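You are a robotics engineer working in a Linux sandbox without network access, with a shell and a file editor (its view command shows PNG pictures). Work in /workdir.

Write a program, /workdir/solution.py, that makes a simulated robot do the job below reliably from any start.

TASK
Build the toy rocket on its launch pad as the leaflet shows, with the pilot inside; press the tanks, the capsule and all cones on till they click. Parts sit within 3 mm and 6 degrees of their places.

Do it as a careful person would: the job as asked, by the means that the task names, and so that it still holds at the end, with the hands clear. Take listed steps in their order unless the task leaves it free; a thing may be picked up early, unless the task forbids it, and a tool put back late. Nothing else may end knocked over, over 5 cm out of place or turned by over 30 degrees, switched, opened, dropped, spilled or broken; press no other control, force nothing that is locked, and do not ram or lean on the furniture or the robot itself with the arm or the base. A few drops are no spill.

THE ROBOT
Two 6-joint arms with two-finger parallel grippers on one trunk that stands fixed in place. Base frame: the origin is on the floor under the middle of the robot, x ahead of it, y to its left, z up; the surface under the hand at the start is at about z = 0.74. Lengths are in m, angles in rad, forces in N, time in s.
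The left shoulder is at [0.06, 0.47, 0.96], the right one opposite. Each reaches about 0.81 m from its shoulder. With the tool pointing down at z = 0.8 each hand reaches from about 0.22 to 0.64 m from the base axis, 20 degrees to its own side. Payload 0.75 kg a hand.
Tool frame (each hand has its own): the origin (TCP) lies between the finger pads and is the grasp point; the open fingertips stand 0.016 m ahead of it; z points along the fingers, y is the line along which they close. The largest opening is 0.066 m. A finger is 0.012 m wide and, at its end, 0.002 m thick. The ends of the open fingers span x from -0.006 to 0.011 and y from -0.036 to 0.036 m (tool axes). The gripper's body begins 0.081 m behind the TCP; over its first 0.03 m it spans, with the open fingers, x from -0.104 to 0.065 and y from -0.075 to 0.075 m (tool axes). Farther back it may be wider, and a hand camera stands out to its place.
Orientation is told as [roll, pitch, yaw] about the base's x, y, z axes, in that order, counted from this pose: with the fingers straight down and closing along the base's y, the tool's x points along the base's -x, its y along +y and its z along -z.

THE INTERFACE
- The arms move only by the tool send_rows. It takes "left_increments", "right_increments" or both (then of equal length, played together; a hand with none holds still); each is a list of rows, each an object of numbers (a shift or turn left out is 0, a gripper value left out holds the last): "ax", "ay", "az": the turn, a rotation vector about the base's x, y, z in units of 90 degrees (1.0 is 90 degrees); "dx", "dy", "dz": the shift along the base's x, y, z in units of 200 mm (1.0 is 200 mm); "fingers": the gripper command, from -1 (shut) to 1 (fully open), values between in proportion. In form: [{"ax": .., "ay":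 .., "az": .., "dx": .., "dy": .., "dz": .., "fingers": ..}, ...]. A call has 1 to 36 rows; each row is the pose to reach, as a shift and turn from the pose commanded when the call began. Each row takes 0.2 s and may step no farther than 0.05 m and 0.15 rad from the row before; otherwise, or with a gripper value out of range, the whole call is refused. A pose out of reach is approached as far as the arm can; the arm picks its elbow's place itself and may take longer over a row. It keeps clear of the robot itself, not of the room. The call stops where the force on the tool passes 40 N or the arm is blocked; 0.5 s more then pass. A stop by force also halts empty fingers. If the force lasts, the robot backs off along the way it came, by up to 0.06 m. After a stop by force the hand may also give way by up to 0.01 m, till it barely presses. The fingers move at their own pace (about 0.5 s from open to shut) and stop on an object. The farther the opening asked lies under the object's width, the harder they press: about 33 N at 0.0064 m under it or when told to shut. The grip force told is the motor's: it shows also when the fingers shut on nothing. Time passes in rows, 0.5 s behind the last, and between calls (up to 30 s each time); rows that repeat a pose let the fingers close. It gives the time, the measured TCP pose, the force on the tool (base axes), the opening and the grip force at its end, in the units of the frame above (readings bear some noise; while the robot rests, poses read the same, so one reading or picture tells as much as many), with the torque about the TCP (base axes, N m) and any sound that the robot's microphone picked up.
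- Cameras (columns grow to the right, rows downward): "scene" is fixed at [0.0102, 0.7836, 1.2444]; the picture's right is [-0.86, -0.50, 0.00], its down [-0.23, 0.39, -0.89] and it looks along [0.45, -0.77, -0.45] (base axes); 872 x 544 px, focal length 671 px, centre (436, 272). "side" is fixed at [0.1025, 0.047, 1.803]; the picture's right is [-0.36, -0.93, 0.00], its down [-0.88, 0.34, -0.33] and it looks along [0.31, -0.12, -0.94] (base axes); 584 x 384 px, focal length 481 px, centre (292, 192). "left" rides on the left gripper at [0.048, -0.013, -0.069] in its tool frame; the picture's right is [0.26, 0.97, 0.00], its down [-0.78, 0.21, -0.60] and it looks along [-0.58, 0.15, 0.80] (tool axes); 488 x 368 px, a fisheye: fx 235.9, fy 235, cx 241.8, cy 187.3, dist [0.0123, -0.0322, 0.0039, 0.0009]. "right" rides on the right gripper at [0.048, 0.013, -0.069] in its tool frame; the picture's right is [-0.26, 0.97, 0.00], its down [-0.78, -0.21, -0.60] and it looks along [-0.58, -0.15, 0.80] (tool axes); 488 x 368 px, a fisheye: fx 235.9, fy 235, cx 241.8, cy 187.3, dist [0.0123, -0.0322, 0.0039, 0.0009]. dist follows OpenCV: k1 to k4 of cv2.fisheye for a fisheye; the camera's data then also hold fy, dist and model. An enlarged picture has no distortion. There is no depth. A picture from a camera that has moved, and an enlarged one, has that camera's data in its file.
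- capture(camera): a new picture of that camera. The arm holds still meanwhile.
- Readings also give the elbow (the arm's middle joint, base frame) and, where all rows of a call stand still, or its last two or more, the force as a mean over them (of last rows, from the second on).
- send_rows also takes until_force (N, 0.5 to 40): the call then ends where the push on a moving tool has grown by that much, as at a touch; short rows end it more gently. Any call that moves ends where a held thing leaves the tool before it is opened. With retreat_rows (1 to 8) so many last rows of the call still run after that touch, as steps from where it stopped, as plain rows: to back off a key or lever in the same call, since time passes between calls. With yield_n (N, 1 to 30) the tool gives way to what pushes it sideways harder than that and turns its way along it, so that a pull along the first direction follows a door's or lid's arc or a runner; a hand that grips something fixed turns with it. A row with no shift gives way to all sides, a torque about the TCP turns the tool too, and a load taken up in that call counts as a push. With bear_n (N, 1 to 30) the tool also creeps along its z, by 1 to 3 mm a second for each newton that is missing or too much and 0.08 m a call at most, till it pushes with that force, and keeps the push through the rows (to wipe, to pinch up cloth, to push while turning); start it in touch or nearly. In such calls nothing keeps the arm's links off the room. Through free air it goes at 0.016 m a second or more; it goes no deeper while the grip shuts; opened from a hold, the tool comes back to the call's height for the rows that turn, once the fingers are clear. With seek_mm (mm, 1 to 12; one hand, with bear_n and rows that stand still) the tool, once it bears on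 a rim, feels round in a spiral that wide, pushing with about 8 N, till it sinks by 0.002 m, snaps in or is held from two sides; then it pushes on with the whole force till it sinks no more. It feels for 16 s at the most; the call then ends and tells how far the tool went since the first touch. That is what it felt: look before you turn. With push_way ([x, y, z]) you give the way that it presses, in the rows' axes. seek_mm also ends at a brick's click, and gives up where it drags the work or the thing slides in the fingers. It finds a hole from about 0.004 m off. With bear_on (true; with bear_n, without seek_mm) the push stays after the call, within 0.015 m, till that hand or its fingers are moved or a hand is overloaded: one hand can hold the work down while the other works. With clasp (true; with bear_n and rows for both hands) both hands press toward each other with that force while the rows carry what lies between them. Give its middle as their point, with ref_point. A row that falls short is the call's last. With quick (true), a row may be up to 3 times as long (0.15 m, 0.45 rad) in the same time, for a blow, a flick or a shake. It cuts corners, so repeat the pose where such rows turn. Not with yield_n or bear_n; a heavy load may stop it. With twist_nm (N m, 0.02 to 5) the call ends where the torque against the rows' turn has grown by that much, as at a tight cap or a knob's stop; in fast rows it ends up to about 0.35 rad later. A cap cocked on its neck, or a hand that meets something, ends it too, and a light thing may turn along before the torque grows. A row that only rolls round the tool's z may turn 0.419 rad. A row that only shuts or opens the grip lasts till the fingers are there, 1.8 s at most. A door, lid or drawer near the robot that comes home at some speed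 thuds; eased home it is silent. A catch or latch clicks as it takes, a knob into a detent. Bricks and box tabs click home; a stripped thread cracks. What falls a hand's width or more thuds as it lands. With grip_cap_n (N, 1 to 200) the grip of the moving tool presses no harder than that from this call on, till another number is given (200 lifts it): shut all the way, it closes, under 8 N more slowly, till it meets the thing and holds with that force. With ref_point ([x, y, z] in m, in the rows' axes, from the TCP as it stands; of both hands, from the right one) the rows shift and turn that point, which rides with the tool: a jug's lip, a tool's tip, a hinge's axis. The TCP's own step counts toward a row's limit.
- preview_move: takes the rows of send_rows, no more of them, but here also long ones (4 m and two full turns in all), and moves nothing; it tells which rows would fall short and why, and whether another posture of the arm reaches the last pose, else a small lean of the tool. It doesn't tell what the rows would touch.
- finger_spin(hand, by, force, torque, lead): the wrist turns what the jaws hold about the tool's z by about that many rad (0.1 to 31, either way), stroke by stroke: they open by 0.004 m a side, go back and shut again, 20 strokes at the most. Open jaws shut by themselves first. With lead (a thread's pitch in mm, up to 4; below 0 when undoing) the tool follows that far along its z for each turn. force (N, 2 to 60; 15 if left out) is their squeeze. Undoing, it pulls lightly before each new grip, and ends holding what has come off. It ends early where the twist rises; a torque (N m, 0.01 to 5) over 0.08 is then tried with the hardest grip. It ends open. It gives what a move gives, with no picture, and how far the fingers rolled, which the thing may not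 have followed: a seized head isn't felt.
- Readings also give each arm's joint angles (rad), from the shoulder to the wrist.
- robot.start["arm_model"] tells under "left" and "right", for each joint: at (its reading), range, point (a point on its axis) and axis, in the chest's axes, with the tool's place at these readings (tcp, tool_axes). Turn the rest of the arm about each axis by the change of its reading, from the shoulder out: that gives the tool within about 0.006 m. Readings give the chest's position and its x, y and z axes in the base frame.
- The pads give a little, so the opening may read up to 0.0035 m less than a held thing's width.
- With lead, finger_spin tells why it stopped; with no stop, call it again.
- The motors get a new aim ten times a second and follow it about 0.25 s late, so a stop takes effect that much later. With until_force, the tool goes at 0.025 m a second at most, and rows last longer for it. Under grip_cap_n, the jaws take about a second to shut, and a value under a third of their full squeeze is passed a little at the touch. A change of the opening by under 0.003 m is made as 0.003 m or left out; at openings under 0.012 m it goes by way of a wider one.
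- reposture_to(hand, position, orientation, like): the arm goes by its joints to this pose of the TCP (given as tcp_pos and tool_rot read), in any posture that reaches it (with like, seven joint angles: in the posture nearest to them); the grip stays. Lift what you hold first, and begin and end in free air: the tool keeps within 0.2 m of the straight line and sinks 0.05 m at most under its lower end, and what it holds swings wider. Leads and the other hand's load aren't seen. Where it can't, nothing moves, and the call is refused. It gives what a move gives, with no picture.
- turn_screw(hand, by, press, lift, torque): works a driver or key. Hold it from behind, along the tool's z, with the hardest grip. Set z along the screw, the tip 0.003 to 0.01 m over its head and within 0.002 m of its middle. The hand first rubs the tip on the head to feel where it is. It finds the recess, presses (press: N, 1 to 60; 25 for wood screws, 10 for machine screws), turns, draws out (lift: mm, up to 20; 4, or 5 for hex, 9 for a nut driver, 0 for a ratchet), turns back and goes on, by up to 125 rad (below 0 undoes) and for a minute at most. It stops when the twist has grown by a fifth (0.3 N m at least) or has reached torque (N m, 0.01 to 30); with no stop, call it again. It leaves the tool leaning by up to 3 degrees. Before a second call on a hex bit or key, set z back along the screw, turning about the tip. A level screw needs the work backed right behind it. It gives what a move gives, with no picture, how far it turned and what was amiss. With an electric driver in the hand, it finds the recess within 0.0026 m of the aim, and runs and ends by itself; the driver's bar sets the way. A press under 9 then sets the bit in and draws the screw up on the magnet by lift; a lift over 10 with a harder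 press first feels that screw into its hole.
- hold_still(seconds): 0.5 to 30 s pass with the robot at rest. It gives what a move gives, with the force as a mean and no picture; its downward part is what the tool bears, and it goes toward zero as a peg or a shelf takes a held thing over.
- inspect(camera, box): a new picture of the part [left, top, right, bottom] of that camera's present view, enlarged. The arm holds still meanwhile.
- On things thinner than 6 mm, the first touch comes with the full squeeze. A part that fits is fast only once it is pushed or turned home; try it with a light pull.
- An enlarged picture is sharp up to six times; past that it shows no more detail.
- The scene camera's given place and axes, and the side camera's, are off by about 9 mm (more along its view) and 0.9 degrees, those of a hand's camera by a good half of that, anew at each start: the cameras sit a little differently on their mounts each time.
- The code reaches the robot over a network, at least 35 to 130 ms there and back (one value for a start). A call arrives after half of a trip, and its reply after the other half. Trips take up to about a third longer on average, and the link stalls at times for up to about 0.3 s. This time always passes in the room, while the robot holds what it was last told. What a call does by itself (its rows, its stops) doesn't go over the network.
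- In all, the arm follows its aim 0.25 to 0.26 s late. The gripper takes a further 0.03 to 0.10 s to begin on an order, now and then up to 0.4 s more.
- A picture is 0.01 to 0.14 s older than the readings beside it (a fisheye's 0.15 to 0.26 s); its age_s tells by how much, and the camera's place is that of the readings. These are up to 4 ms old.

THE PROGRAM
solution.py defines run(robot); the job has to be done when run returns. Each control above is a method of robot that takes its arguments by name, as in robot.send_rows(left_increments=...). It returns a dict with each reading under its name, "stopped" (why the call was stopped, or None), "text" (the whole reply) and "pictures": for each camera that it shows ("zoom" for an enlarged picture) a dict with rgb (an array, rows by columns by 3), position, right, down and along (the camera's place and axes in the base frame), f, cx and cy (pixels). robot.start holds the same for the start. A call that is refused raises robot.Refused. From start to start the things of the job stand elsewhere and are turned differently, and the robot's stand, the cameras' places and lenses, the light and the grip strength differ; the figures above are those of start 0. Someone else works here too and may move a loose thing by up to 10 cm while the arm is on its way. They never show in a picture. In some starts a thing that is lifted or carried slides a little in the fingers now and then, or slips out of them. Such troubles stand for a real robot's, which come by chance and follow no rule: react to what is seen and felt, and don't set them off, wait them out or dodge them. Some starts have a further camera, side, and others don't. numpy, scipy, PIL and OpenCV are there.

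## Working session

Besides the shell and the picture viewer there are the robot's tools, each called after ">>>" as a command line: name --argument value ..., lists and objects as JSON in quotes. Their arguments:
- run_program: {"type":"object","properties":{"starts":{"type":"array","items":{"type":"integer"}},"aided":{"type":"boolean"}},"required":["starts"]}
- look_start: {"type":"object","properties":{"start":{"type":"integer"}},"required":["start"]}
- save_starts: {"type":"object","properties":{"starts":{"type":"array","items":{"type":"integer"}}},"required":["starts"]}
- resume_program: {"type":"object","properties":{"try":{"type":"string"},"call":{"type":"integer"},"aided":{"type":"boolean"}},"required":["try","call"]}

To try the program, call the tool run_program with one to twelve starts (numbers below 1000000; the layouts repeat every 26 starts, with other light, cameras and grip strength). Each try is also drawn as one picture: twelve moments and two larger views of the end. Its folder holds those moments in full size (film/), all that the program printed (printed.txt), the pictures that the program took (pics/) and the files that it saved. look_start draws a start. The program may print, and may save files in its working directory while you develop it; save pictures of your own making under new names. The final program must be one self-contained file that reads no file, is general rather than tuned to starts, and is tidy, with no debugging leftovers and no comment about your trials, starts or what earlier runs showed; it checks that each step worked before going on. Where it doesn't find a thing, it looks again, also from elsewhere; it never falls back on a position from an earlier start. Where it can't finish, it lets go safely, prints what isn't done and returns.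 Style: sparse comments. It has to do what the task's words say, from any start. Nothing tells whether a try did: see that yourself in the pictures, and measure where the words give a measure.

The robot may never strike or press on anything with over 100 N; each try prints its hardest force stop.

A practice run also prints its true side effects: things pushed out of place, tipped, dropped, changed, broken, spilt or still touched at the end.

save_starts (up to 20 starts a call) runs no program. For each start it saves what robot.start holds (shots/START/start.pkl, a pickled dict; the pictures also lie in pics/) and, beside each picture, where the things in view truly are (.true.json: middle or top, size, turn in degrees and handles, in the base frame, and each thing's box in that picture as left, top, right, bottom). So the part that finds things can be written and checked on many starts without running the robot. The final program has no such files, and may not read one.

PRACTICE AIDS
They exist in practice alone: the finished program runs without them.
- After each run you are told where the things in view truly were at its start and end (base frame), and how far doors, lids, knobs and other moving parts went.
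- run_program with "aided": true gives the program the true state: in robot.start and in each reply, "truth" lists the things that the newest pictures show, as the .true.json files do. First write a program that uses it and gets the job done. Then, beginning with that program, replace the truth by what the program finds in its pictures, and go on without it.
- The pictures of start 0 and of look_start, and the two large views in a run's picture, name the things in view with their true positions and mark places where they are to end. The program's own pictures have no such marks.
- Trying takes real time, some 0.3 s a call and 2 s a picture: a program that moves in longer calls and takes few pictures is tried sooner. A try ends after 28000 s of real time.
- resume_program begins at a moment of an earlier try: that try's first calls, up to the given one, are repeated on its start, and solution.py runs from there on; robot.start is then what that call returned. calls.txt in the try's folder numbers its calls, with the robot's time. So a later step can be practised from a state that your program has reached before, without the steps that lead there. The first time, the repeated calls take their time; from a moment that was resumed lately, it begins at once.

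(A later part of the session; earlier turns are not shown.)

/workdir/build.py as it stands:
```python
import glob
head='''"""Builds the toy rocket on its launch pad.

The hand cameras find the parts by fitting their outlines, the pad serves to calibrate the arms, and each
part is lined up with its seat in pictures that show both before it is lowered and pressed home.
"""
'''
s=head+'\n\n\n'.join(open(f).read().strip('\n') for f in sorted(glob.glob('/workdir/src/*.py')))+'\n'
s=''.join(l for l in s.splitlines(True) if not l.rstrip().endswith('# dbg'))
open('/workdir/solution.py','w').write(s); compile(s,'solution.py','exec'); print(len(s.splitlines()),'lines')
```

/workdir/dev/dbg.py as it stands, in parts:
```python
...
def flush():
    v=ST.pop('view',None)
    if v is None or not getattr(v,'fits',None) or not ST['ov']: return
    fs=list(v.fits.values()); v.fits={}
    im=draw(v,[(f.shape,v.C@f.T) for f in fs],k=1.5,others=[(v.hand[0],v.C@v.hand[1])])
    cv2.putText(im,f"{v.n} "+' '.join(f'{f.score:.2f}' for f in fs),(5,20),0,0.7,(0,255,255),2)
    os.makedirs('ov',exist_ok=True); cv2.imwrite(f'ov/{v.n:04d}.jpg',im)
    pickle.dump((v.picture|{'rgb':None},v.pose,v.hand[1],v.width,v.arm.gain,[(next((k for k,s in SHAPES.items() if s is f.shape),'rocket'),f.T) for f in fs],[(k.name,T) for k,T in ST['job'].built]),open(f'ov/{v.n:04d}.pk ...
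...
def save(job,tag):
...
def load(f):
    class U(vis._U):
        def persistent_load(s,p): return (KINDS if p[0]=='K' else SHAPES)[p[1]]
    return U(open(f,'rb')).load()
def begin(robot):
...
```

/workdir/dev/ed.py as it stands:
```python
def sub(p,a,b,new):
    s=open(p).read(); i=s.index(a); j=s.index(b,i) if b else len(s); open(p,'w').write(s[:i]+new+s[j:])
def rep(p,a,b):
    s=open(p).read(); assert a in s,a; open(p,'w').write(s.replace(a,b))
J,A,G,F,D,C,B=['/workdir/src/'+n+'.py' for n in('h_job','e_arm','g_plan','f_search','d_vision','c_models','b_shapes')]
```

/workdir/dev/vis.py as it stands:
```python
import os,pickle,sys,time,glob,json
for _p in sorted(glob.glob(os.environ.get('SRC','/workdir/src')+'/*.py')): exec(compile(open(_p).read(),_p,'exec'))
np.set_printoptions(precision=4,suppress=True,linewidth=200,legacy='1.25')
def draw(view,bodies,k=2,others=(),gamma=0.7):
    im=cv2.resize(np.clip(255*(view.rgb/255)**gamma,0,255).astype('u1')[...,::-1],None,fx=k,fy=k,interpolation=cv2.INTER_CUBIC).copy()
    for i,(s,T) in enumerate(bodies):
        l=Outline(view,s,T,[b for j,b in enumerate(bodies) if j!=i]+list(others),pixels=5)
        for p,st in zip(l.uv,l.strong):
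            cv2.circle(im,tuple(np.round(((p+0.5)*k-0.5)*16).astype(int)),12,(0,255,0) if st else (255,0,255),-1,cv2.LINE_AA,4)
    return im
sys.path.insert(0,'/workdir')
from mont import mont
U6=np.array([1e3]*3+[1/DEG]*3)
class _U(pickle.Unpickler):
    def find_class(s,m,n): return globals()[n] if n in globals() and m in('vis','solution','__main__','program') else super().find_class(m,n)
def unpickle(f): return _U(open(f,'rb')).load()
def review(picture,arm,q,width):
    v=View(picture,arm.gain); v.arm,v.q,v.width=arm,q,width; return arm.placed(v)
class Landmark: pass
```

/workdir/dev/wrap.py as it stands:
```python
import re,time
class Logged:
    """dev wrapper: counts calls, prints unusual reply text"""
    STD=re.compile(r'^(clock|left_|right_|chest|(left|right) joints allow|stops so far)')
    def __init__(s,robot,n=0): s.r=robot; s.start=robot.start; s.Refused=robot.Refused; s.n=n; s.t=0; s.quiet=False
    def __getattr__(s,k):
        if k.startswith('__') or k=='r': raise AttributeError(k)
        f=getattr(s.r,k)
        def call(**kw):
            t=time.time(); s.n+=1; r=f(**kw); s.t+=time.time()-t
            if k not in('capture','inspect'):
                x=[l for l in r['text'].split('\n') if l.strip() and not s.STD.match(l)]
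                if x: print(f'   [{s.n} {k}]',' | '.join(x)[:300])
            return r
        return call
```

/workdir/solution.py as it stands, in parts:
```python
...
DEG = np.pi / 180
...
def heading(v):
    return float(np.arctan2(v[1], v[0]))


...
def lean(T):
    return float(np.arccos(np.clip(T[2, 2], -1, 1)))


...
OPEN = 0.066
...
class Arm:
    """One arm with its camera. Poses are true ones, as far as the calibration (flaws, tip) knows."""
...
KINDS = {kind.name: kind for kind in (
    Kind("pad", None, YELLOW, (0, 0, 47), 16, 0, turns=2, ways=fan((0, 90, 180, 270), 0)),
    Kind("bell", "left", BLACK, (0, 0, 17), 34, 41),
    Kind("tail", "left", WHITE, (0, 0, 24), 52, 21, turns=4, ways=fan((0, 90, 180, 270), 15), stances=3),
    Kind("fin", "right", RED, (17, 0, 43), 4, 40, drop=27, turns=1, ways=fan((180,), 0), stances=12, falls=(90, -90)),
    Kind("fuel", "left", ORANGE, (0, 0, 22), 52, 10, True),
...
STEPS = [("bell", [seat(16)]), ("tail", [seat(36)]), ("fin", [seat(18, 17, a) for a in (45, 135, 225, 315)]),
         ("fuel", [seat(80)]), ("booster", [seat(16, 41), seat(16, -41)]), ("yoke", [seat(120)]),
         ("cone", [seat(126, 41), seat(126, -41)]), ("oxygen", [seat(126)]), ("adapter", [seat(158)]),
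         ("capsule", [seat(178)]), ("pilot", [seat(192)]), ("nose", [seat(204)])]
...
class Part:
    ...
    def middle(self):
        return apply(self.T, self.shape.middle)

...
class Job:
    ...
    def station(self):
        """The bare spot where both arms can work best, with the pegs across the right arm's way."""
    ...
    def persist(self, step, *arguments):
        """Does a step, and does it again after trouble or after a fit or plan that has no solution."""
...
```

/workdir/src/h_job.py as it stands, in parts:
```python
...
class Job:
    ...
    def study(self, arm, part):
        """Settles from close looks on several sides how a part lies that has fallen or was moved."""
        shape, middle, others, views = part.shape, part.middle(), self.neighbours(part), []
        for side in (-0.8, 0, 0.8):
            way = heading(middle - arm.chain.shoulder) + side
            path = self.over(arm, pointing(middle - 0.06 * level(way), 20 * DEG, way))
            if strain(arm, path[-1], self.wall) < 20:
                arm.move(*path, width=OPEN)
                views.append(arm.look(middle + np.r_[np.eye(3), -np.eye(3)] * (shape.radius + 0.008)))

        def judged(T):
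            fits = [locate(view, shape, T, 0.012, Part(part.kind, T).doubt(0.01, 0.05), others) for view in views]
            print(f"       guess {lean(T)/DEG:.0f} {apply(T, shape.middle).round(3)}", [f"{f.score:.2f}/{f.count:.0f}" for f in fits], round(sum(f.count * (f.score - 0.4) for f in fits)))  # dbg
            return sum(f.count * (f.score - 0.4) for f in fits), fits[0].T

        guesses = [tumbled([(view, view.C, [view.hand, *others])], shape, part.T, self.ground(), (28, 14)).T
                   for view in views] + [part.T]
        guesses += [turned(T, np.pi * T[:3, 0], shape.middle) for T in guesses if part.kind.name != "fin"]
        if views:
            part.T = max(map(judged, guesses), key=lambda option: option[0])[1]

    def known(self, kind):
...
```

```bash
cd /workdir/dev; cat > /tmp/x.py <<'E'
from ed import *
rep(J,'''            return sum(f.count * (f.score - 0.4) for f in fits), fits[0].T
''','''            return sum(f.count * (f.score - 0.4) for f in fits), fits
''')
rep(J,'''            part.T = max(map(judged, guesses), key=lambda option: option[0])[1]
''','''            fits = max(map(judged, guesses), key=lambda option: option[0])[1]
            part.T, part.lost = fits[0].T, np.mean([f.score for f in fits]) < 0.48
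            print("     STUDY", part.kind.name, part.middle().round(3), round(lean(part.T) / DEG), [f"{f.score:.2f}" for f in fits])  # dbg
''')
E
PYTHONPATH=. python /tmp/x.py; cat > main_slip.py <<'E'
import sys; sys.path.insert(0,'/workdir/dev')
from dbg import *
# dev harness: opens the fingers at some point of the carry, to practise the recovery
CFG=json.load(open('/workdir/dev/drop.json'))
def run(robot):
    out=sys.stdout; sys.stdout=open('log.txt','w',buffering=1)
    job,fresh=begin(robot); end='ALL DONE'
    rng=np.random.default_rng(int(abs(robot.start['left_tcp_pos'][0])*1e4)+CFG['seed'])
    names=[d[0] for d in CFG['drops']]; p=np.array([d[1] for d in CFG['drops']],float)
    drops=[[str(n),rng.uniform(.15,.95),int(rng.integers(3)) if n=='fin' else 0] for n in rng.choice(names,CFG['count'],replace=False,p=p/p.sum())]
    print('drops',drops); armed={}
    _line=Job.line_up
    def line_up(self,arm,part,place,first):
        d=next((d for d in drops if d[0]==part.kind.name and sum(k is part.kind for k,_ in self.built)>=d[2]),None)
        if d and first: drops.remove(d); armed.update(d=d,part=part)
        return _line(self,arm,part,place,first)
    Job.line_up=line_up
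    _call=Arm.call
    def call(self,control,**kw):
        if not armed or control!='send_rows': return _call(self,control,**kw)
        d,part=armed.pop('d'),armed.pop('part'); key=self.side+'_increments'; rows=kw[key]; k=min(int(d[1]*len(rows)),len(rows)-1)
        rows=rows[:k+2]; rows[k]['fingers']=float(min(1,2*(part.by.width+.012)/OPEN-1))
        r=dict(_call(self,control,**{key:rows})); r['stopped']='let go for practice'; print('DROPPED',d,k,r[self.side+'_tcp_pos']); return r
    Arm.call=call
    try:
        job.persist(job.explore)
        print(job.pad.T[:3,3],heading(job.pad.T[:3,0])/DEG)
        print([(p.kind.name,(p.T[:2,3]*1e3).round().astype(int).tolist()) for p in job.loose])
        save(job,'explored')
        job.persist(job.move_pad,job.station(),np.pi); print(job.pad.T[:3,3],heading(job.pad.T[:3,0])/DEG); save(job,'pad')
        for kind in [KINDS[n] for n,ss in STEPS for s in ss][:CFG['steps']]:
            job.persist(job.add,kind); save(job,kind.name)
    except Exception: end=traceback.format_exc(); print(end); end=end[-120:]
    try: job.persist(job.leave)
    except Exception: print(traceback.format_exc())
    flush(); sys.stdout=out
    print(len(job.built),'built;',sum(l.startswith('Trouble') for l in open('log.txt')),'troubles;',[l.strip() for l in open('log.txt') if l.startswith('DROPPED')],end)
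E
echo '{"seed":1,"steps":6,"count":2,"drops":[["bell",1],["tail",1],["fin",1]]}' > drop.json; cd ..; python build.py; cp dev/main_slip.py solution.py
```

```text
2051 lines
```

>>> run_program --starts '[0,1,2,3,4,5,6,7,8,9,10,11]'

```text
start 0: the program ran to its end; ended at 716 s after 318 calls; force stops 0; side effects: none; picture: runs/043_start0/film.png
truly, at the start (base frame, m): launch pad middle [0.454, -0.064, 0.768], turned -80.0 degrees; engine bell middle [0.379, 0.411, 0.754], turned 82.0 degrees; tail section middle [0.361, 0.303, 0.773], turned -5.0 degrees; rocket fin middle [0.37, -0.288, 0.777], turned -78.0 degrees; rocket fin middle [0.395, -0.405, 0.777], turned -78.0 degrees; rocket fin middle [0.421, -0.277, 0.777], turned -78.0 degrees; rocket fin middle [0.446, -0.394, 0.777], turned -78.0 degrees; side booster middle [0.538, -0.212, 0.805], turned -78.0 degrees; side booster middle [0.58, -0.408, 0.805], turned -78.0 degrees; booster yoke middle [0.518, -0.319, 0.763], turned -78.0 degrees; toy pilot middle [0.526, 0.288, 0.762], turned -69.0 degrees; fuel tank middle [0.368, 0.177, 0.774], turned -90.0 degrees; booster cone middle [0.473, -0.226, 0.761], turned -78.0 degrees; booster cone middle [0.309, -0.259, 0.758], turned -41.0 degrees; oxygen tank middle [0.577, 0.384, 0.767], turned -15.0 degrees; adapter cone middle [0.452, 0.265, 0.761], turned -90.0 degrees
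truly, at the end (base frame, m): launch pad middle [0.363, -0.017, 0.768], turned 151.0 degrees; engine bell middle [0.364, -0.017, 0.766], turned 158.0 degrees; tail section middle [0.363, -0.018, 0.803], turned 151.0 degrees; rocket fin middle [0.353, 0.019, 0.788], turned 106.0 degrees; rocket fin middle [0.327, -0.028, 0.788], turned -164.0 degrees; rocket fin middle [0.4, -0.007, 0.788], turned 16.0 degrees; rocket fin middle [0.373, -0.054, 0.788], turned -74.0 degrees; side booster middle [0.541, -0.212, 0.805], turned -78.0 degrees; side booster middle [0.583, -0.407, 0.805], turned -78.0 degrees; booster yoke middle [0.521, -0.319, 0.763], turned -78.0 degrees; toy pilot middle [0.526, 0.288, 0.762], turned -69.0 degrees; fuel tank middle [0.368, 0.177, 0.774], turned -90.0 degrees; booster cone middle [0.476, -0.226, 0.761], turned -78.0 degrees; booster cone middle [0.311, -0.259, 0.758], turned -42.0 degrees; oxygen tank middle [0.577, 0.384, 0.767], turned -16.0 degrees; adapter cone middle [0.452, 0.265, 0.761], turned -90.0 degrees
6 built; 2 troubles; ["DROPPED ['bell', 0.6205277665580189, 0] 22 [0.3818, 0.0641, 0.8604]", "DROPPED ['tail', 0.7474585216338983, 0] 23 [0.3871, -0.0063, 0.8624]"] ALL DONE

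start 1: the program ran to its end; ended at 829 s after 225 calls; force stops 0; side effects: none; picture: runs/043_start1/film.png
truly, at the start (base frame, m): launch pad middle [0.605, 0.034, 0.768], turned -82.0 degrees; engine bell middle [0.655, 0.422, 0.756], turned -158.0 degrees; tail section middle [0.46, 0.292, 0.773], turned -82.0 degrees; rocket fin middle [0.466, -0.18, 0.777], turned -95.0 degrees; rocket fin middle [0.455, -0.3, 0.777], turned -95.0 degrees; rocket fin middle [0.517, -0.185, 0.777], turned -95.0 degrees; rocket fin middle [0.507, -0.304, 0.777], turned -95.0 degrees; side booster middle [0.648, -0.157, 0.805], turned -95.0 degrees; side booster middle [0.631, -0.357, 0.805], turned -95.0 degrees; booster yoke middle [0.598, -0.253, 0.763], turned -95.0 degrees; toy pilot middle [0.559, 0.366, 0.762], turned 41.0 degrees; fuel tank middle [0.472, 0.205, 0.774], turned -82.0 degrees; booster cone middle [0.582, -0.152, 0.761], turned -95.0 degrees; booster cone middle [0.463, -0.411, 0.755], turned -149.0 degrees; oxygen tank middle [0.537, 0.43, 0.767], turned 41.0 degrees; adapter cone middle [0.543, 0.303, 0.761], turned -82.0 degrees
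truly, at the end (base frame, m): launch pad middle [0.43, -0.01, 0.768], turned -39.0 degrees; engine bell middle [0.545, 0.179, 0.765], turned 84.0 degrees; tail section middle [0.46, 0.292, 0.773], turned -82.0 degrees; rocket fin middle [0.466, -0.18, 0.777], turned -95.0 degrees; rocket fin middle [0.455, -0.3, 0.777], turned -95.0 degrees; rocket fin middle [0.517, -0.185, 0.777], turned -95.0 degrees; rocket fin middle [0.507, -0.304, 0.777], turned -95.0 degrees; side booster middle [0.648, -0.157, 0.805], turned -95.0 degrees; side booster middle [0.631, -0.357, 0.805], turned -95.0 degrees; booster yoke middle [0.598, -0.253, 0.763], turned -95.0 degrees; toy pilot middle [0.559, 0.366, 0.762], turned 41.0 degrees; fuel tank middle [0.472, 0.205, 0.774], turned -82.0 degrees; booster cone middle [0.582, -0.152, 0.761], turned -95.0 degrees; booster cone middle [0.463, -0.411, 0.755], turned -149.0 degrees; oxygen tank middle [0.537, 0.43, 0.767], turned 41.0 degrees; adapter cone middle [0.543, 0.303, 0.761], turned -82.0 degrees
0 built; 8 troubles; ["DROPPED ['bell', 0.745827736969247, 0] 20 [0.4319, -0.0076, 0.8732]"] ^^^^^^^^^
  File "/workdir/src/h_job.py", line 706, in persist
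    raise Trouble(last)
vis.Trouble: no bell is in sight

start 2: the program ran to its end; ended at 882 s after 241 calls; force stops 0; side effects: rocket tail on the floor; picture: runs/043_start2/film.png
truly, at the start (base frame, m): launch pad middle [0.54, -0.008, 0.768], turned -70.0 degrees; engine bell middle [0.437, 0.408, 0.754], turned 126.0 degrees; tail section middle [0.468, 0.265, 0.773], turned -90.0 degrees; rocket fin middle [0.454, -0.244, 0.777], turned -88.0 degrees; rocket fin middle [0.459, -0.364, 0.777], turned -88.0 degrees; rocket fin middle [0.506, -0.242, 0.777], turned -88.0 degrees; rocket fin middle [0.511, -0.362, 0.777], turned -88.0 degrees; side booster middle [0.633, -0.198, 0.805], turned -88.0 degrees; side booster middle [0.641, -0.398, 0.805], turned -88.0 degrees; booster yoke middle [0.595, -0.299, 0.763], turned -88.0 degrees; toy pilot middle [0.634, 0.309, 0.762], turned -90.0 degrees; fuel tank middle [0.468, 0.177, 0.774], turned -90.0 degrees; booster cone middle [0.409, -0.424, 0.758], turned -64.0 degrees; booster cone middle [0.547, -0.444, 0.759], turned 85.0 degrees; oxygen tank middle [0.539, 0.395, 0.767], turned 77.0 degrees; adapter cone middle [0.576, 0.292, 0.761], turned -52.0 degrees
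truly, at the end (base frame, m): launch pad middle [0.427, -0.026, 0.768], turned -40.0 degrees; engine bell middle [0.427, -0.026, 0.766], turned -19.0 degrees; tail section middle [0.137, 0.439, 0.026], turned -87.0 degrees; rocket fin middle [0.454, -0.244, 0.777], turned -88.0 degrees; rocket fin middle [0.459, -0.364, 0.777], turned -88.0 degrees; rocket fin middle [0.506, -0.242, 0.777], turned -88.0 degrees; rocket fin middle [0.511, -0.362, 0.777], turned -88.0 degrees; side booster middle [0.633, -0.198, 0.805], turned -88.0 degrees; side booster middle [0.641, -0.398, 0.805], turned -88.0 degrees; booster yoke middle [0.595, -0.299, 0.763], turned -88.0 degrees; toy pilot middle [0.633, 0.309, 0.762], turned -90.0 degrees; fuel tank middle [0.468, 0.177, 0.774], turned -90.0 degrees; booster cone middle [0.409, -0.424, 0.758], turned -64.0 degrees; booster cone middle [0.547, -0.444, 0.759], turned 85.0 degrees; oxygen tank middle [0.539, 0.395, 0.767], turned 77.0 degrees; adapter cone middle [0.576, 0.292, 0.761], turned -52.0 degrees
1 built; 8 troubles; ["DROPPED ['tail', 0.2699691061949977, 0] 8 [0.4459, 0.1592, 0.8647]"] ^^^^^^^^^
  File "/workdir/src/h_job.py", line 706, in persist
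    raise Trouble(last)
vis.Trouble: no tail is in sight

start 3: the program ran to its end; ended at 835 s after 242 calls; force stops 0; side effects: rocket engine on the floor; picture: runs/043_start3/film.png
truly, at the start (base frame, m): launch pad middle [0.394, -0.096, 0.768], turned -73.0 degrees; engine bell middle [0.27, 0.284, 0.755], turned 154.0 degrees; tail section middle [0.322, 0.217, 0.773], turned -90.0 degrees; rocket fin middle [0.334, -0.291, 0.777], turned -107.0 degrees; rocket fin middle [0.298, -0.406, 0.777], turned -107.0 degrees; rocket fin middle [0.383, -0.307, 0.777], turned -107.0 degrees; rocket fin middle [0.347, -0.421, 0.777], turned -107.0 degrees; side booster middle [0.517, -0.308, 0.805], turned -107.0 degrees; side booster middle [0.457, -0.499, 0.805], turned -107.0 degrees; booster yoke middle [0.447, -0.391, 0.763], turned -107.0 degrees; toy pilot middle [0.464, 0.122, 0.762], turned 157.0 degrees; fuel tank middle [0.322, 0.129, 0.774], turned -90.0 degrees; booster cone middle [0.454, -0.289, 0.761], turned -107.0 degrees; booster cone middle [0.368, -0.49, 0.761], turned 138.0 degrees; oxygen tank middle [0.511, 0.342, 0.767], turned -12.0 degrees; adapter cone middle [0.436, 0.274, 0.761], turned -16.0 degrees
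truly, at the end (base frame, m): launch pad middle [0.391, -0.013, 0.768], turned -36.0 degrees; engine bell middle [0.047, 0.615, 0.01], turned -25.0 degrees; tail section middle [0.322, 0.218, 0.773], turned -90.0 degrees; rocket fin middle [0.334, -0.291, 0.777], turned -107.0 degrees; rocket fin middle [0.298, -0.406, 0.777], turned -107.0 degrees; rocket fin middle [0.383, -0.307, 0.777], turned -107.0 degrees; rocket fin middle [0.347, -0.421, 0.777], turned -107.0 degrees; side booster middle [0.517, -0.308, 0.805], turned -107.0 degrees; side booster middle [0.457, -0.499, 0.805], turned -107.0 degrees; booster yoke middle [0.447, -0.391, 0.763], turned -107.0 degrees; toy pilot middle [0.464, 0.122, 0.762], turned 157.0 degrees; fuel tank middle [0.322, 0.128, 0.774], turned -88.0 degrees; booster cone middle [0.454, -0.289, 0.761], turned -107.0 degrees; booster cone middle [0.368, -0.49, 0.761], turned 138.0 degrees; oxygen tank middle [0.511, 0.342, 0.767], turned -12.0 degrees; adapter cone middle [0.436, 0.274, 0.761], turned -16.0 degrees
0 built; 8 troubles; ["DROPPED ['bell', 0.44231377420026796, 0] 15 [0.3162, 0.1636, 0.9443]"] ^^^^^^^^^
  File "/workdir/src/h_job.py", line 706, in persist
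    raise Trouble(last)
vis.Trouble: no bell is in sight

start 4: the program ran to its end; ended at 910 s after 385 calls; force stops 0; side effects: none; picture: runs/043_start4/film.png
truly, at the start (base frame, m): launch pad middle [0.478, 0.012, 0.768], turned -79.0 degrees; engine bell middle [0.367, 0.378, 0.756], turned -96.0 degrees; tail section middle [0.359, 0.29, 0.773], turned -96.0 degrees; rocket fin middle [0.363, -0.244, 0.777], turned -88.0 degrees; rocket fin middle [0.368, -0.364, 0.777], turned -88.0 degrees; rocket fin middle [0.415, -0.242, 0.777], turned -88.0 degrees; rocket fin middle [0.42, -0.362, 0.777], turned -88.0 degrees; side booster middle [0.541, -0.198, 0.805], turned -88.0 degrees; side booster middle [0.549, -0.398, 0.805], turned -88.0 degrees; booster yoke middle [0.503, -0.3, 0.763], turned -88.0 degrees; toy pilot middle [0.542, 0.259, 0.762], turned -174.0 degrees; fuel tank middle [0.35, 0.202, 0.774], turned -96.0 degrees; booster cone middle [0.314, -0.318, 0.758], turned 13.0 degrees; booster cone middle [0.437, -0.436, 0.761], turned 74.0 degrees; oxygen tank middle [0.486, 0.363, 0.767], turned 161.0 degrees; adapter cone middle [0.442, 0.282, 0.761], turned -96.0 degrees
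truly, at the end (base frame, m): launch pad middle [0.373, -0.01, 0.768], turned 150.0 degrees; engine bell middle [0.374, -0.01, 0.766], turned -30.0 degrees; tail section middle [0.373, -0.01, 0.803], turned -123.0 degrees; rocket fin middle [0.411, -0.002, 0.788], turned 12.0 degrees; rocket fin middle [0.366, 0.028, 0.788], turned 102.0 degrees; rocket fin middle [0.382, -0.047, 0.788], turned -78.0 degrees; rocket fin middle [0.336, -0.018, 0.788], turned -168.0 degrees; side booster middle [0.547, -0.198, 0.805], turned -87.0 degrees; side booster middle [0.556, -0.398, 0.805], turned -87.0 degrees; booster yoke middle [0.509, -0.3, 0.763], turned -87.0 degrees; toy pilot middle [0.542, 0.259, 0.762], turned -174.0 degrees; fuel tank middle [0.35, 0.202, 0.774], turned -96.0 degrees; booster cone middle [0.317, -0.318, 0.758], turned 11.0 degrees; booster cone middle [0.443, -0.436, 0.761], turned 74.0 degrees; oxygen tank middle [0.487, 0.363, 0.767], turned 161.0 degrees; adapter cone middle [0.444, 0.282, 0.761], turned -96.0 degrees
6 built; 3 troubles; ["DROPPED ['bell', 0.44231377420026796, 0] 12 [0.3763, 0.1519, 0.8594]", "DROPPED ['tail', 0.2732401373590743, 0] 7 [0.3628, 0.1915, 0.8679]"] ALL DONE

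start 5: the program ran to its end; ended at 459 s after 230 calls; force stops 0; side effects: none; picture: runs/043_start5/film.png
truly, at the start (base frame, m): launch pad middle [0.619, 0.086, 0.768], turned -101.0 degrees; engine bell middle [0.632, 0.504, 0.755], turned 160.0 degrees; tail section middle [0.468, 0.365, 0.773], turned -90.0 degrees; rocket fin middle [0.465, -0.144, 0.777], turned -90.0 degrees; rocket fin middle [0.465, -0.264, 0.777], turned -90.0 degrees; rocket fin middle [0.517, -0.145, 0.777], turned -90.0 degrees; rocket fin middle [0.517, -0.265, 0.777], turned -90.0 degrees; side booster middle [0.646, -0.107, 0.805], turned -90.0 degrees; side booster middle [0.645, -0.307, 0.805], turned -90.0 degrees; booster yoke middle [0.603, -0.206, 0.763], turned -90.0 degrees; toy pilot middle [0.631, 0.374, 0.762], turned -16.0 degrees; fuel tank middle [0.468, 0.277, 0.774], turned -90.0 degrees; booster cone middle [0.429, -0.362, 0.755], turned 36.0 degrees; booster cone middle [0.533, -0.35, 0.759], turned -86.0 degrees; oxygen tank middle [0.461, 0.509, 0.766], turned 122.0 degrees; adapter cone middle [0.552, 0.365, 0.761], turned -90.0 degrees
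truly, at the end (base frame, m): launch pad middle [0.433, 0.024, 0.768], turned -38.0 degrees; engine bell middle [0.484, 0.197, 0.75], turned 153.0 degrees; tail section middle [0.468, 0.365, 0.773], turned -90.0 degrees; rocket fin middle [0.465, -0.144, 0.777], turned -90.0 degrees; rocket fin middle [0.465, -0.264, 0.777], turned -90.0 degrees; rocket fin middle [0.517, -0.145, 0.777], turned -90.0 degrees; rocket fin middle [0.517, -0.265, 0.777], turned -90.0 degrees; side booster middle [0.646, -0.107, 0.805], turned -90.0 degrees; side booster middle [0.645, -0.307, 0.805], turned -90.0 degrees; booster yoke middle [0.603, -0.206, 0.763], turned -90.0 degrees; toy pilot middle [0.631, 0.374, 0.762], turned -16.0 degrees; fuel tank middle [0.468, 0.277, 0.774], turned -90.0 degrees; booster cone middle [0.429, -0.362, 0.755], turned 36.0 degrees; booster cone middle [0.533, -0.35, 0.759], turned -86.0 degrees; oxygen tank middle [0.461, 0.509, 0.766], turned 122.0 degrees; adapter cone middle [0.552, 0.365, 0.761], turned -90.0 degrees
0 built; 8 troubles; ["DROPPED ['bell', 0.5393414652881736, 0] 16 [0.4639, 0.121, 0.9304]"] /workdir/src/h_job.py", line 706, in persist
    raise Trouble(last)
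vis.Trouble: the fingers did not close on the bell

start 6: the program ran to its end; ended at 408 s after 190 calls; force stops 0; side effects: none; picture: runs/043_start6/film.png
truly, at the start (base frame, m): launch pad middle [0.556, 0.002, 0.768], turned -111.0 degrees; engine bell middle [0.6, 0.367, 0.756], turned 103.0 degrees; tail section middle [0.399, 0.321, 0.773], turned 170.0 degrees; rocket fin middle [0.406, -0.25, 0.777], turned -88.0 degrees; rocket fin middle [0.411, -0.37, 0.777], turned -88.0 degrees; rocket fin middle [0.458, -0.248, 0.777], turned -88.0 degrees; rocket fin middle [0.463, -0.368, 0.777], turned -88.0 degrees; side booster middle [0.584, -0.204, 0.805], turned -88.0 degrees; side booster middle [0.593, -0.404, 0.805], turned -88.0 degrees; booster yoke middle [0.546, -0.306, 0.763], turned -88.0 degrees; toy pilot middle [0.58, 0.286, 0.762], turned 129.0 degrees; fuel tank middle [0.418, 0.177, 0.774], turned -90.0 degrees; booster cone middle [0.518, -0.207, 0.761], turned -88.0 degrees; booster cone middle [0.502, -0.44, 0.761], turned -159.0 degrees; oxygen tank middle [0.462, 0.413, 0.765], turned 70.0 degrees; adapter cone middle [0.518, 0.32, 0.761], turned -74.0 degrees
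truly, at the end (base frame, m): launch pad middle [0.387, -0.011, 0.768], turned -36.0 degrees; engine bell middle [0.503, 0.243, 0.76], turned -69.0 degrees; tail section middle [0.4, 0.318, 0.773], turned 171.0 degrees; rocket fin middle [0.406, -0.25, 0.777], turned -88.0 degrees; rocket fin middle [0.411, -0.37, 0.777], turned -88.0 degrees; rocket fin middle [0.458, -0.248, 0.777], turned -88.0 degrees; rocket fin middle [0.463, -0.368, 0.777], turned -88.0 degrees; side booster middle [0.584, -0.204, 0.805], turned -88.0 degrees; side booster middle [0.593, -0.404, 0.805], turned -88.0 degrees; booster yoke middle [0.546, -0.306, 0.763], turned -88.0 degrees; toy pilot middle [0.581, 0.284, 0.762], turned 129.0 degrees; fuel tank middle [0.42, 0.174, 0.774], turned -90.0 degrees; booster cone middle [0.518, -0.207, 0.761], turned -88.0 degrees; booster cone middle [0.502, -0.44, 0.761], turned -159.0 degrees; oxygen tank middle [0.462, 0.411, 0.765], turned 71.0 degrees; adapter cone middle [0.519, 0.318, 0.761], turned -73.0 degrees
0 built; 8 troubles; ["DROPPED ['bell', 0.3864819928080587, 0] 10 [0.4734, 0.1528, 0.9132]"] /workdir/src/h_job.py", line 706, in persist
    raise Trouble(last)
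vis.Trouble: the fingers did not close on the bell

start 7: the program ran to its end; ended at 794 s after 371 calls; force stops 0; side effects: none; picture: runs/043_start7/film.png
truly, at the start (base frame, m): launch pad middle [0.526, 0.017, 0.768], turned -96.0 degrees; engine bell middle [0.407, 0.362, 0.754], turned -48.0 degrees; tail section middle [0.473, 0.259, 0.773], turned -86.0 degrees; rocket fin middle [0.478, -0.201, 0.777], turned -108.0 degrees; rocket fin middle [0.44, -0.315, 0.777], turned -108.0 degrees; rocket fin middle [0.527, -0.217, 0.777], turned -108.0 degrees; rocket fin middle [0.49, -0.331, 0.777], turned -108.0 degrees; side booster middle [0.661, -0.22, 0.805], turned -108.0 degrees; side booster middle [0.599, -0.41, 0.805], turned -108.0 degrees; booster yoke middle [0.59, -0.302, 0.763], turned -108.0 degrees; toy pilot middle [0.62, 0.173, 0.762], turned 136.0 degrees; fuel tank middle [0.479, 0.171, 0.774], turned -86.0 degrees; booster cone middle [0.598, -0.199, 0.761], turned -108.0 degrees; booster cone middle [0.498, -0.403, 0.761], turned 144.0 degrees; oxygen tank middle [0.597, 0.347, 0.767], turned 12.0 degrees; adapter cone middle [0.557, 0.265, 0.761], turned -86.0 degrees
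truly, at the end (base frame, m): launch pad middle [0.424, -0.002, 0.768], turned 11.0 degrees; engine bell middle [0.424, -0.003, 0.766], turned 56.0 degrees; tail section middle [0.424, -0.002, 0.803], turned 11.0 degrees; rocket fin middle [0.445, 0.03, 0.788], turned 56.0 degrees; rocket fin middle [0.393, 0.019, 0.788], turned 146.0 degrees; rocket fin middle [0.403, -0.034, 0.788], turned -124.0 degrees; rocket fin middle [0.456, -0.024, 0.788], turned -34.0 degrees; side booster middle [0.663, -0.22, 0.805], turned -108.0 degrees; side booster middle [0.601, -0.411, 0.805], turned -108.0 degrees; booster yoke middle [0.592, -0.302, 0.763], turned -108.0 degrees; toy pilot middle [0.62, 0.173, 0.762], turned 136.0 degrees; fuel tank middle [0.479, 0.171, 0.774], turned -86.0 degrees; booster cone middle [0.6, -0.2, 0.761], turned -108.0 degrees; booster cone middle [0.5, -0.404, 0.761], turned 144.0 degrees; oxygen tank middle [0.597, 0.347, 0.767], turned 12.0 degrees; adapter cone middle [0.557, 0.265, 0.761], turned -86.0 degrees
6 built; 2 troubles; ["DROPPED ['bell', 0.9091326395221098, 0] 28 [0.4274, -0.0184, 0.8437]", "DROPPED ['fin', 0.37211075992054776, 0] 7 [0.4294, -0.1546, 0.9135]"] ALL DONE

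start 8: the program ran to its end; ended at 803 s after 366 calls; force stops 0; side effects: none; picture: runs/043_start8/film.png
truly, at the start (base frame, m): launch pad middle [0.524, 0.008, 0.768], turned -94.0 degrees; engine bell middle [0.472, 0.45, 0.756], turned 12.0 degrees; tail section middle [0.464, 0.32, 0.773], turned -98.0 degrees; rocket fin middle [0.464, -0.184, 0.777], turned -90.0 degrees; rocket fin middle [0.464, -0.304, 0.777], turned -90.0 degrees; rocket fin middle [0.516, -0.184, 0.777], turned -90.0 degrees; rocket fin middle [0.516, -0.304, 0.777], turned -90.0 degrees; side booster middle [0.644, -0.146, 0.805], turned -90.0 degrees; side booster middle [0.644, -0.346, 0.805], turned -90.0 degrees; booster yoke middle [0.602, -0.246, 0.763], turned -90.0 degrees; toy pilot middle [0.6, 0.21, 0.762], turned 176.0 degrees; fuel tank middle [0.453, 0.233, 0.774], turned -98.0 degrees; booster cone middle [0.408, -0.243, 0.758], turned -154.0 degrees; booster cone middle [0.43, -0.325, 0.761], turned 80.0 degrees; oxygen tank middle [0.613, 0.403, 0.767], turned 4.0 degrees; adapter cone middle [0.548, 0.309, 0.761], turned -98.0 degrees
truly, at the end (base frame, m): launch pad middle [0.426, -0.012, 0.768], turned 146.0 degrees; engine bell middle [0.427, -0.012, 0.766], turned -64.0 degrees; tail section middle [0.426, -0.012, 0.803], turned 146.0 degrees; rocket fin middle [0.434, -0.049, 0.788], turned -79.0 degrees; rocket fin middle [0.419, 0.025, 0.788], turned 101.0 degrees; rocket fin middle [0.464, -0.004, 0.788], turned 11.0 degrees; rocket fin middle [0.389, -0.02, 0.788], turned -169.0 degrees; side booster middle [0.646, -0.146, 0.805], turned -90.0 degrees; side booster middle [0.646, -0.346, 0.805], turned -90.0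 degrees; booster yoke middle [0.604, -0.246, 0.763], turned -90.0 degrees; toy pilot middle [0.6, 0.21, 0.762], turned 176.0 degrees; fuel tank middle [0.453, 0.233, 0.774], turned -98.0 degrees; booster cone middle [0.409, -0.243, 0.758], turned -155.0 degrees; booster cone middle [0.432, -0.325, 0.761], turned 80.0 degrees; oxygen tank middle [0.613, 0.403, 0.767], turned 4.0 degrees; adapter cone middle [0.548, 0.309, 0.761], turned -98.0 degrees
6 built; 2 troubles; ["DROPPED ['bell', 0.691557445018594, 0] 18 [0.4255, -0.0067, 0.8571]", "DROPPED ['tail', 0.6475296053731991, 0] 18 [0.427, 0.0121, 0.8645]"] ALL DONE

start 9: the program ran to its end; ended at 698 s after 325 calls; force stops 0; side effects: none; picture: runs/043_start9/film.png
truly, at the start (base frame, m): launch pad middle [0.545, -0.036, 0.768], turned -103.0 degrees; engine bell middle [0.61, 0.412, 0.754], turned 67.0 degrees; tail section middle [0.434, 0.235, 0.773], turned -78.0 degrees; rocket fin middle [0.432, -0.256, 0.777], turned -85.0 degrees; rocket fin middle [0.442, -0.376, 0.777], turned -85.0 degrees; rocket fin middle [0.484, -0.252, 0.777], turned -85.0 degrees; rocket fin middle [0.494, -0.372, 0.777], turned -85.0 degrees; side booster middle [0.609, -0.203, 0.805], turned -85.0 degrees; side booster middle [0.625, -0.403, 0.805], turned -85.0 degrees; booster yoke middle [0.575, -0.307, 0.763], turned -85.0 degrees; toy pilot middle [0.615, 0.307, 0.762], turned -84.0 degrees; fuel tank middle [0.452, 0.149, 0.774], turned -78.0 degrees; booster cone middle [0.543, -0.209, 0.761], turned -85.0 degrees; booster cone middle [0.548, -0.393, 0.761], turned 162.0 degrees; oxygen tank middle [0.363, 0.301, 0.766], turned -80.0 degrees; adapter cone middle [0.516, 0.253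, 0.761], turned -78.0 degrees
truly, at the end (base frame, m): launch pad middle [0.361, -0.024, 0.768], turned -30.0 degrees; engine bell middle [0.361, -0.023, 0.766], turned 27.0 degrees; tail section middle [0.361, -0.024, 0.803], turned -28.0 degrees; rocket fin middle [0.35, 0.013, 0.788], turned 107.0 degrees; rocket fin middle [0.324, -0.035, 0.788], turned -163.0 degrees; rocket fin middle [0.372, -0.06, 0.788], turned -73.0 degrees; rocket fin middle [0.397, -0.013, 0.788], turned 17.0 degrees; side booster middle [0.611, -0.203, 0.805], turned -85.0 degrees; side booster middle [0.629, -0.402, 0.805], turned -85.0 degrees; booster yoke middle [0.578, -0.307, 0.763], turned -85.0 degrees; toy pilot middle [0.615, 0.307, 0.762], turned -84.0 degrees; fuel tank middle [0.452, 0.149, 0.774], turned -78.0 degrees; booster cone middle [0.545, -0.209, 0.761], turned -85.0 degrees; booster cone middle [0.552, -0.393, 0.761], turned 163.0 degrees; oxygen tank middle [0.363, 0.301, 0.766], turned -80.0 degrees; adapter cone middle [0.516, 0.253, 0.761], turned -78.0 degrees
6 built; 2 troubles; ["DROPPED ['tail', 0.6365458305320901, 0] 15 [0.3774, -0.0229, 0.8657]", "DROPPED ['fin', 0.19439592967201066, 1] 6 [0.4168, -0.2244, 0.9139]"] ALL DONE

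start 10: the program ran to its end; ended at 822 s after 395 calls; force stops 0; side effects: none; picture: runs/043_start10/film.png
truly, at the start (base frame, m): launch pad middle [0.578, -0.041, 0.768], turned -75.0 degrees; engine bell middle [0.431, 0.338, 0.756], turned 84.0 degrees; tail section middle [0.468, 0.265, 0.773], turned -90.0 degrees; rocket fin middle [0.475, -0.253, 0.777], turned -100.0 degrees; rocket fin middle [0.453, -0.371, 0.777], turned -100.0 degrees; rocket fin middle [0.526, -0.262, 0.777], turned -100.0 degrees; rocket fin middle [0.504, -0.38, 0.777], turned -100.0 degrees; side booster middle [0.659, -0.247, 0.805], turned -100.0 degrees; side booster middle [0.623, -0.444, 0.805], turned -100.0 degrees; booster yoke middle [0.599, -0.338, 0.763], turned -100.0 degrees; toy pilot middle [0.634, 0.309, 0.762], turned -90.0 degrees; fuel tank middle [0.468, 0.177, 0.774], turned -90.0 degrees; booster cone middle [0.414, -0.277, 0.758], turned -61.0 degrees; booster cone middle [0.453, -0.459, 0.758], turned -122.0 degrees; oxygen tank middle [0.67, 0.381, 0.767], turned -76.0 degrees; adapter cone middle [0.552, 0.265, 0.761], turned -90.0 degrees
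truly, at the end (base frame, m): launch pad middle [0.423, -0.016, 0.768], turned 146.0 degrees; engine bell middle [0.423, -0.016, 0.766], turned -58.0 degrees; tail section middle [0.423, -0.016, 0.803], turned 55.0 degrees; rocket fin middle [0.416, 0.021, 0.788], turned 100.0 degrees; rocket fin middle [0.386, -0.023, 0.788], turned -170.0 degrees; rocket fin middle [0.461, -0.009, 0.788], turned 10.0 degrees; rocket fin middle [0.43, -0.054, 0.788], turned -80.0 degrees; side booster middle [0.661, -0.248, 0.805], turned -100.0 degrees; side booster middle [0.625, -0.445, 0.805], turned -100.0 degrees; booster yoke middle [0.602, -0.339, 0.763], turned -100.0 degrees; toy pilot middle [0.634, 0.309, 0.762], turned -90.0 degrees; fuel tank middle [0.468, 0.177, 0.774], turned -90.0 degrees; booster cone middle [0.415, -0.277, 0.758], turned -61.0 degrees; booster cone middle [0.455, -0.459, 0.759], turned -124.0 degrees; oxygen tank middle [0.67, 0.381, 0.767], turned -76.0 degrees; adapter cone middle [0.552, 0.265, 0.761], turned -90.0 degrees
6 built; 2 troubles; ["DROPPED ['bell', 0.7941333483012636, 0] 19 [0.4307, -0.009, 0.8539]", "DROPPED ['tail', 0.7016629811278637, 0] 19 [0.4253, -0.0056, 0.8673]"] ALL DONE

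start 11: the program ran to its end; ended at 993 s after 248 calls; force stops 0; side effects: none; picture: runs/043_start11/film.png
truly, at the start (base frame, m): launch pad middle [0.369, -0.041, 0.768], turned -108.0 degrees; engine bell middle [0.519, 0.317, 0.756], turned -115.0 degrees; tail section middle [0.318, 0.215, 0.773], turned -90.0 degrees; rocket fin middle [0.321, -0.324, 0.777], turned -99.0 degrees; rocket fin middle [0.302, -0.442, 0.777], turned -99.0 degrees; rocket fin middle [0.372, -0.332, 0.777], turned -99.0 degrees; rocket fin middle [0.353, -0.45, 0.777], turned -99.0 degrees; side booster middle [0.505, -0.314, 0.805], turned -99.0 degrees; side booster middle [0.473, -0.512, 0.805], turned -99.0 degrees; booster yoke middle [0.447, -0.406, 0.763], turned -99.0 degrees; toy pilot middle [0.465, 0.237, 0.762], turned -111.0 degrees; fuel tank middle [0.318, 0.127, 0.774], turned -90.0 degrees; booster cone middle [0.27, -0.49, 0.761], turned 137.0 degrees; booster cone middle [0.345, -0.507, 0.761], turned 126.0 degrees; oxygen tank middle [0.426, 0.361, 0.765], turned 169.0 degrees; adapter cone middle [0.402, 0.215, 0.761], turned -90.0 degrees
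truly, at the end (base frame, m): launch pad middle [0.38, -0.025, 0.768], turned -37.0 degrees; engine bell middle [0.379, -0.025, 0.766], turned -150.0 degrees; tail section middle [0.351, 0.187, 0.772], turned -50.0 degrees; rocket fin middle [0.321, -0.324, 0.777], turned -99.0 degrees; rocket fin middle [0.302, -0.442, 0.777], turned -99.0 degrees; rocket fin middle [0.372, -0.332, 0.777], turned -99.0 degrees; rocket fin middle [0.353, -0.45, 0.777], turned -99.0 degrees; side booster middle [0.505, -0.314, 0.805], turned -99.0 degrees; side booster middle [0.473, -0.512, 0.805], turned -99.0 degrees; booster yoke middle [0.447, -0.406, 0.763], turned -99.0 degrees; toy pilot middle [0.465, 0.237, 0.762], turned -110.0 degrees; fuel tank middle [0.318, 0.127, 0.774], turned -90.0 degrees; booster cone middle [0.27, -0.49, 0.761], turned 137.0 degrees; booster cone middle [0.345, -0.507, 0.761], turned 126.0 degrees; oxygen tank middle [0.426, 0.361, 0.765], turned 169.0 degrees; adapter cone middle [0.403, 0.216, 0.761], turned -91.0 degrees
1 built; 9 troubles; ["DROPPED ['bell', 0.5299349821127775, 0] 18 [0.4059, 0.0438, 1.0111]", "DROPPED ['tail', 0.31003025513177584, 0] 8 [0.3437, 0.1139, 0.8665]"] ^^^^^^^^^
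  File "/workdir/src/h_job.py", line 706, in persist
    raise Trouble(last)
vis.Trouble: no tail is in sight
```

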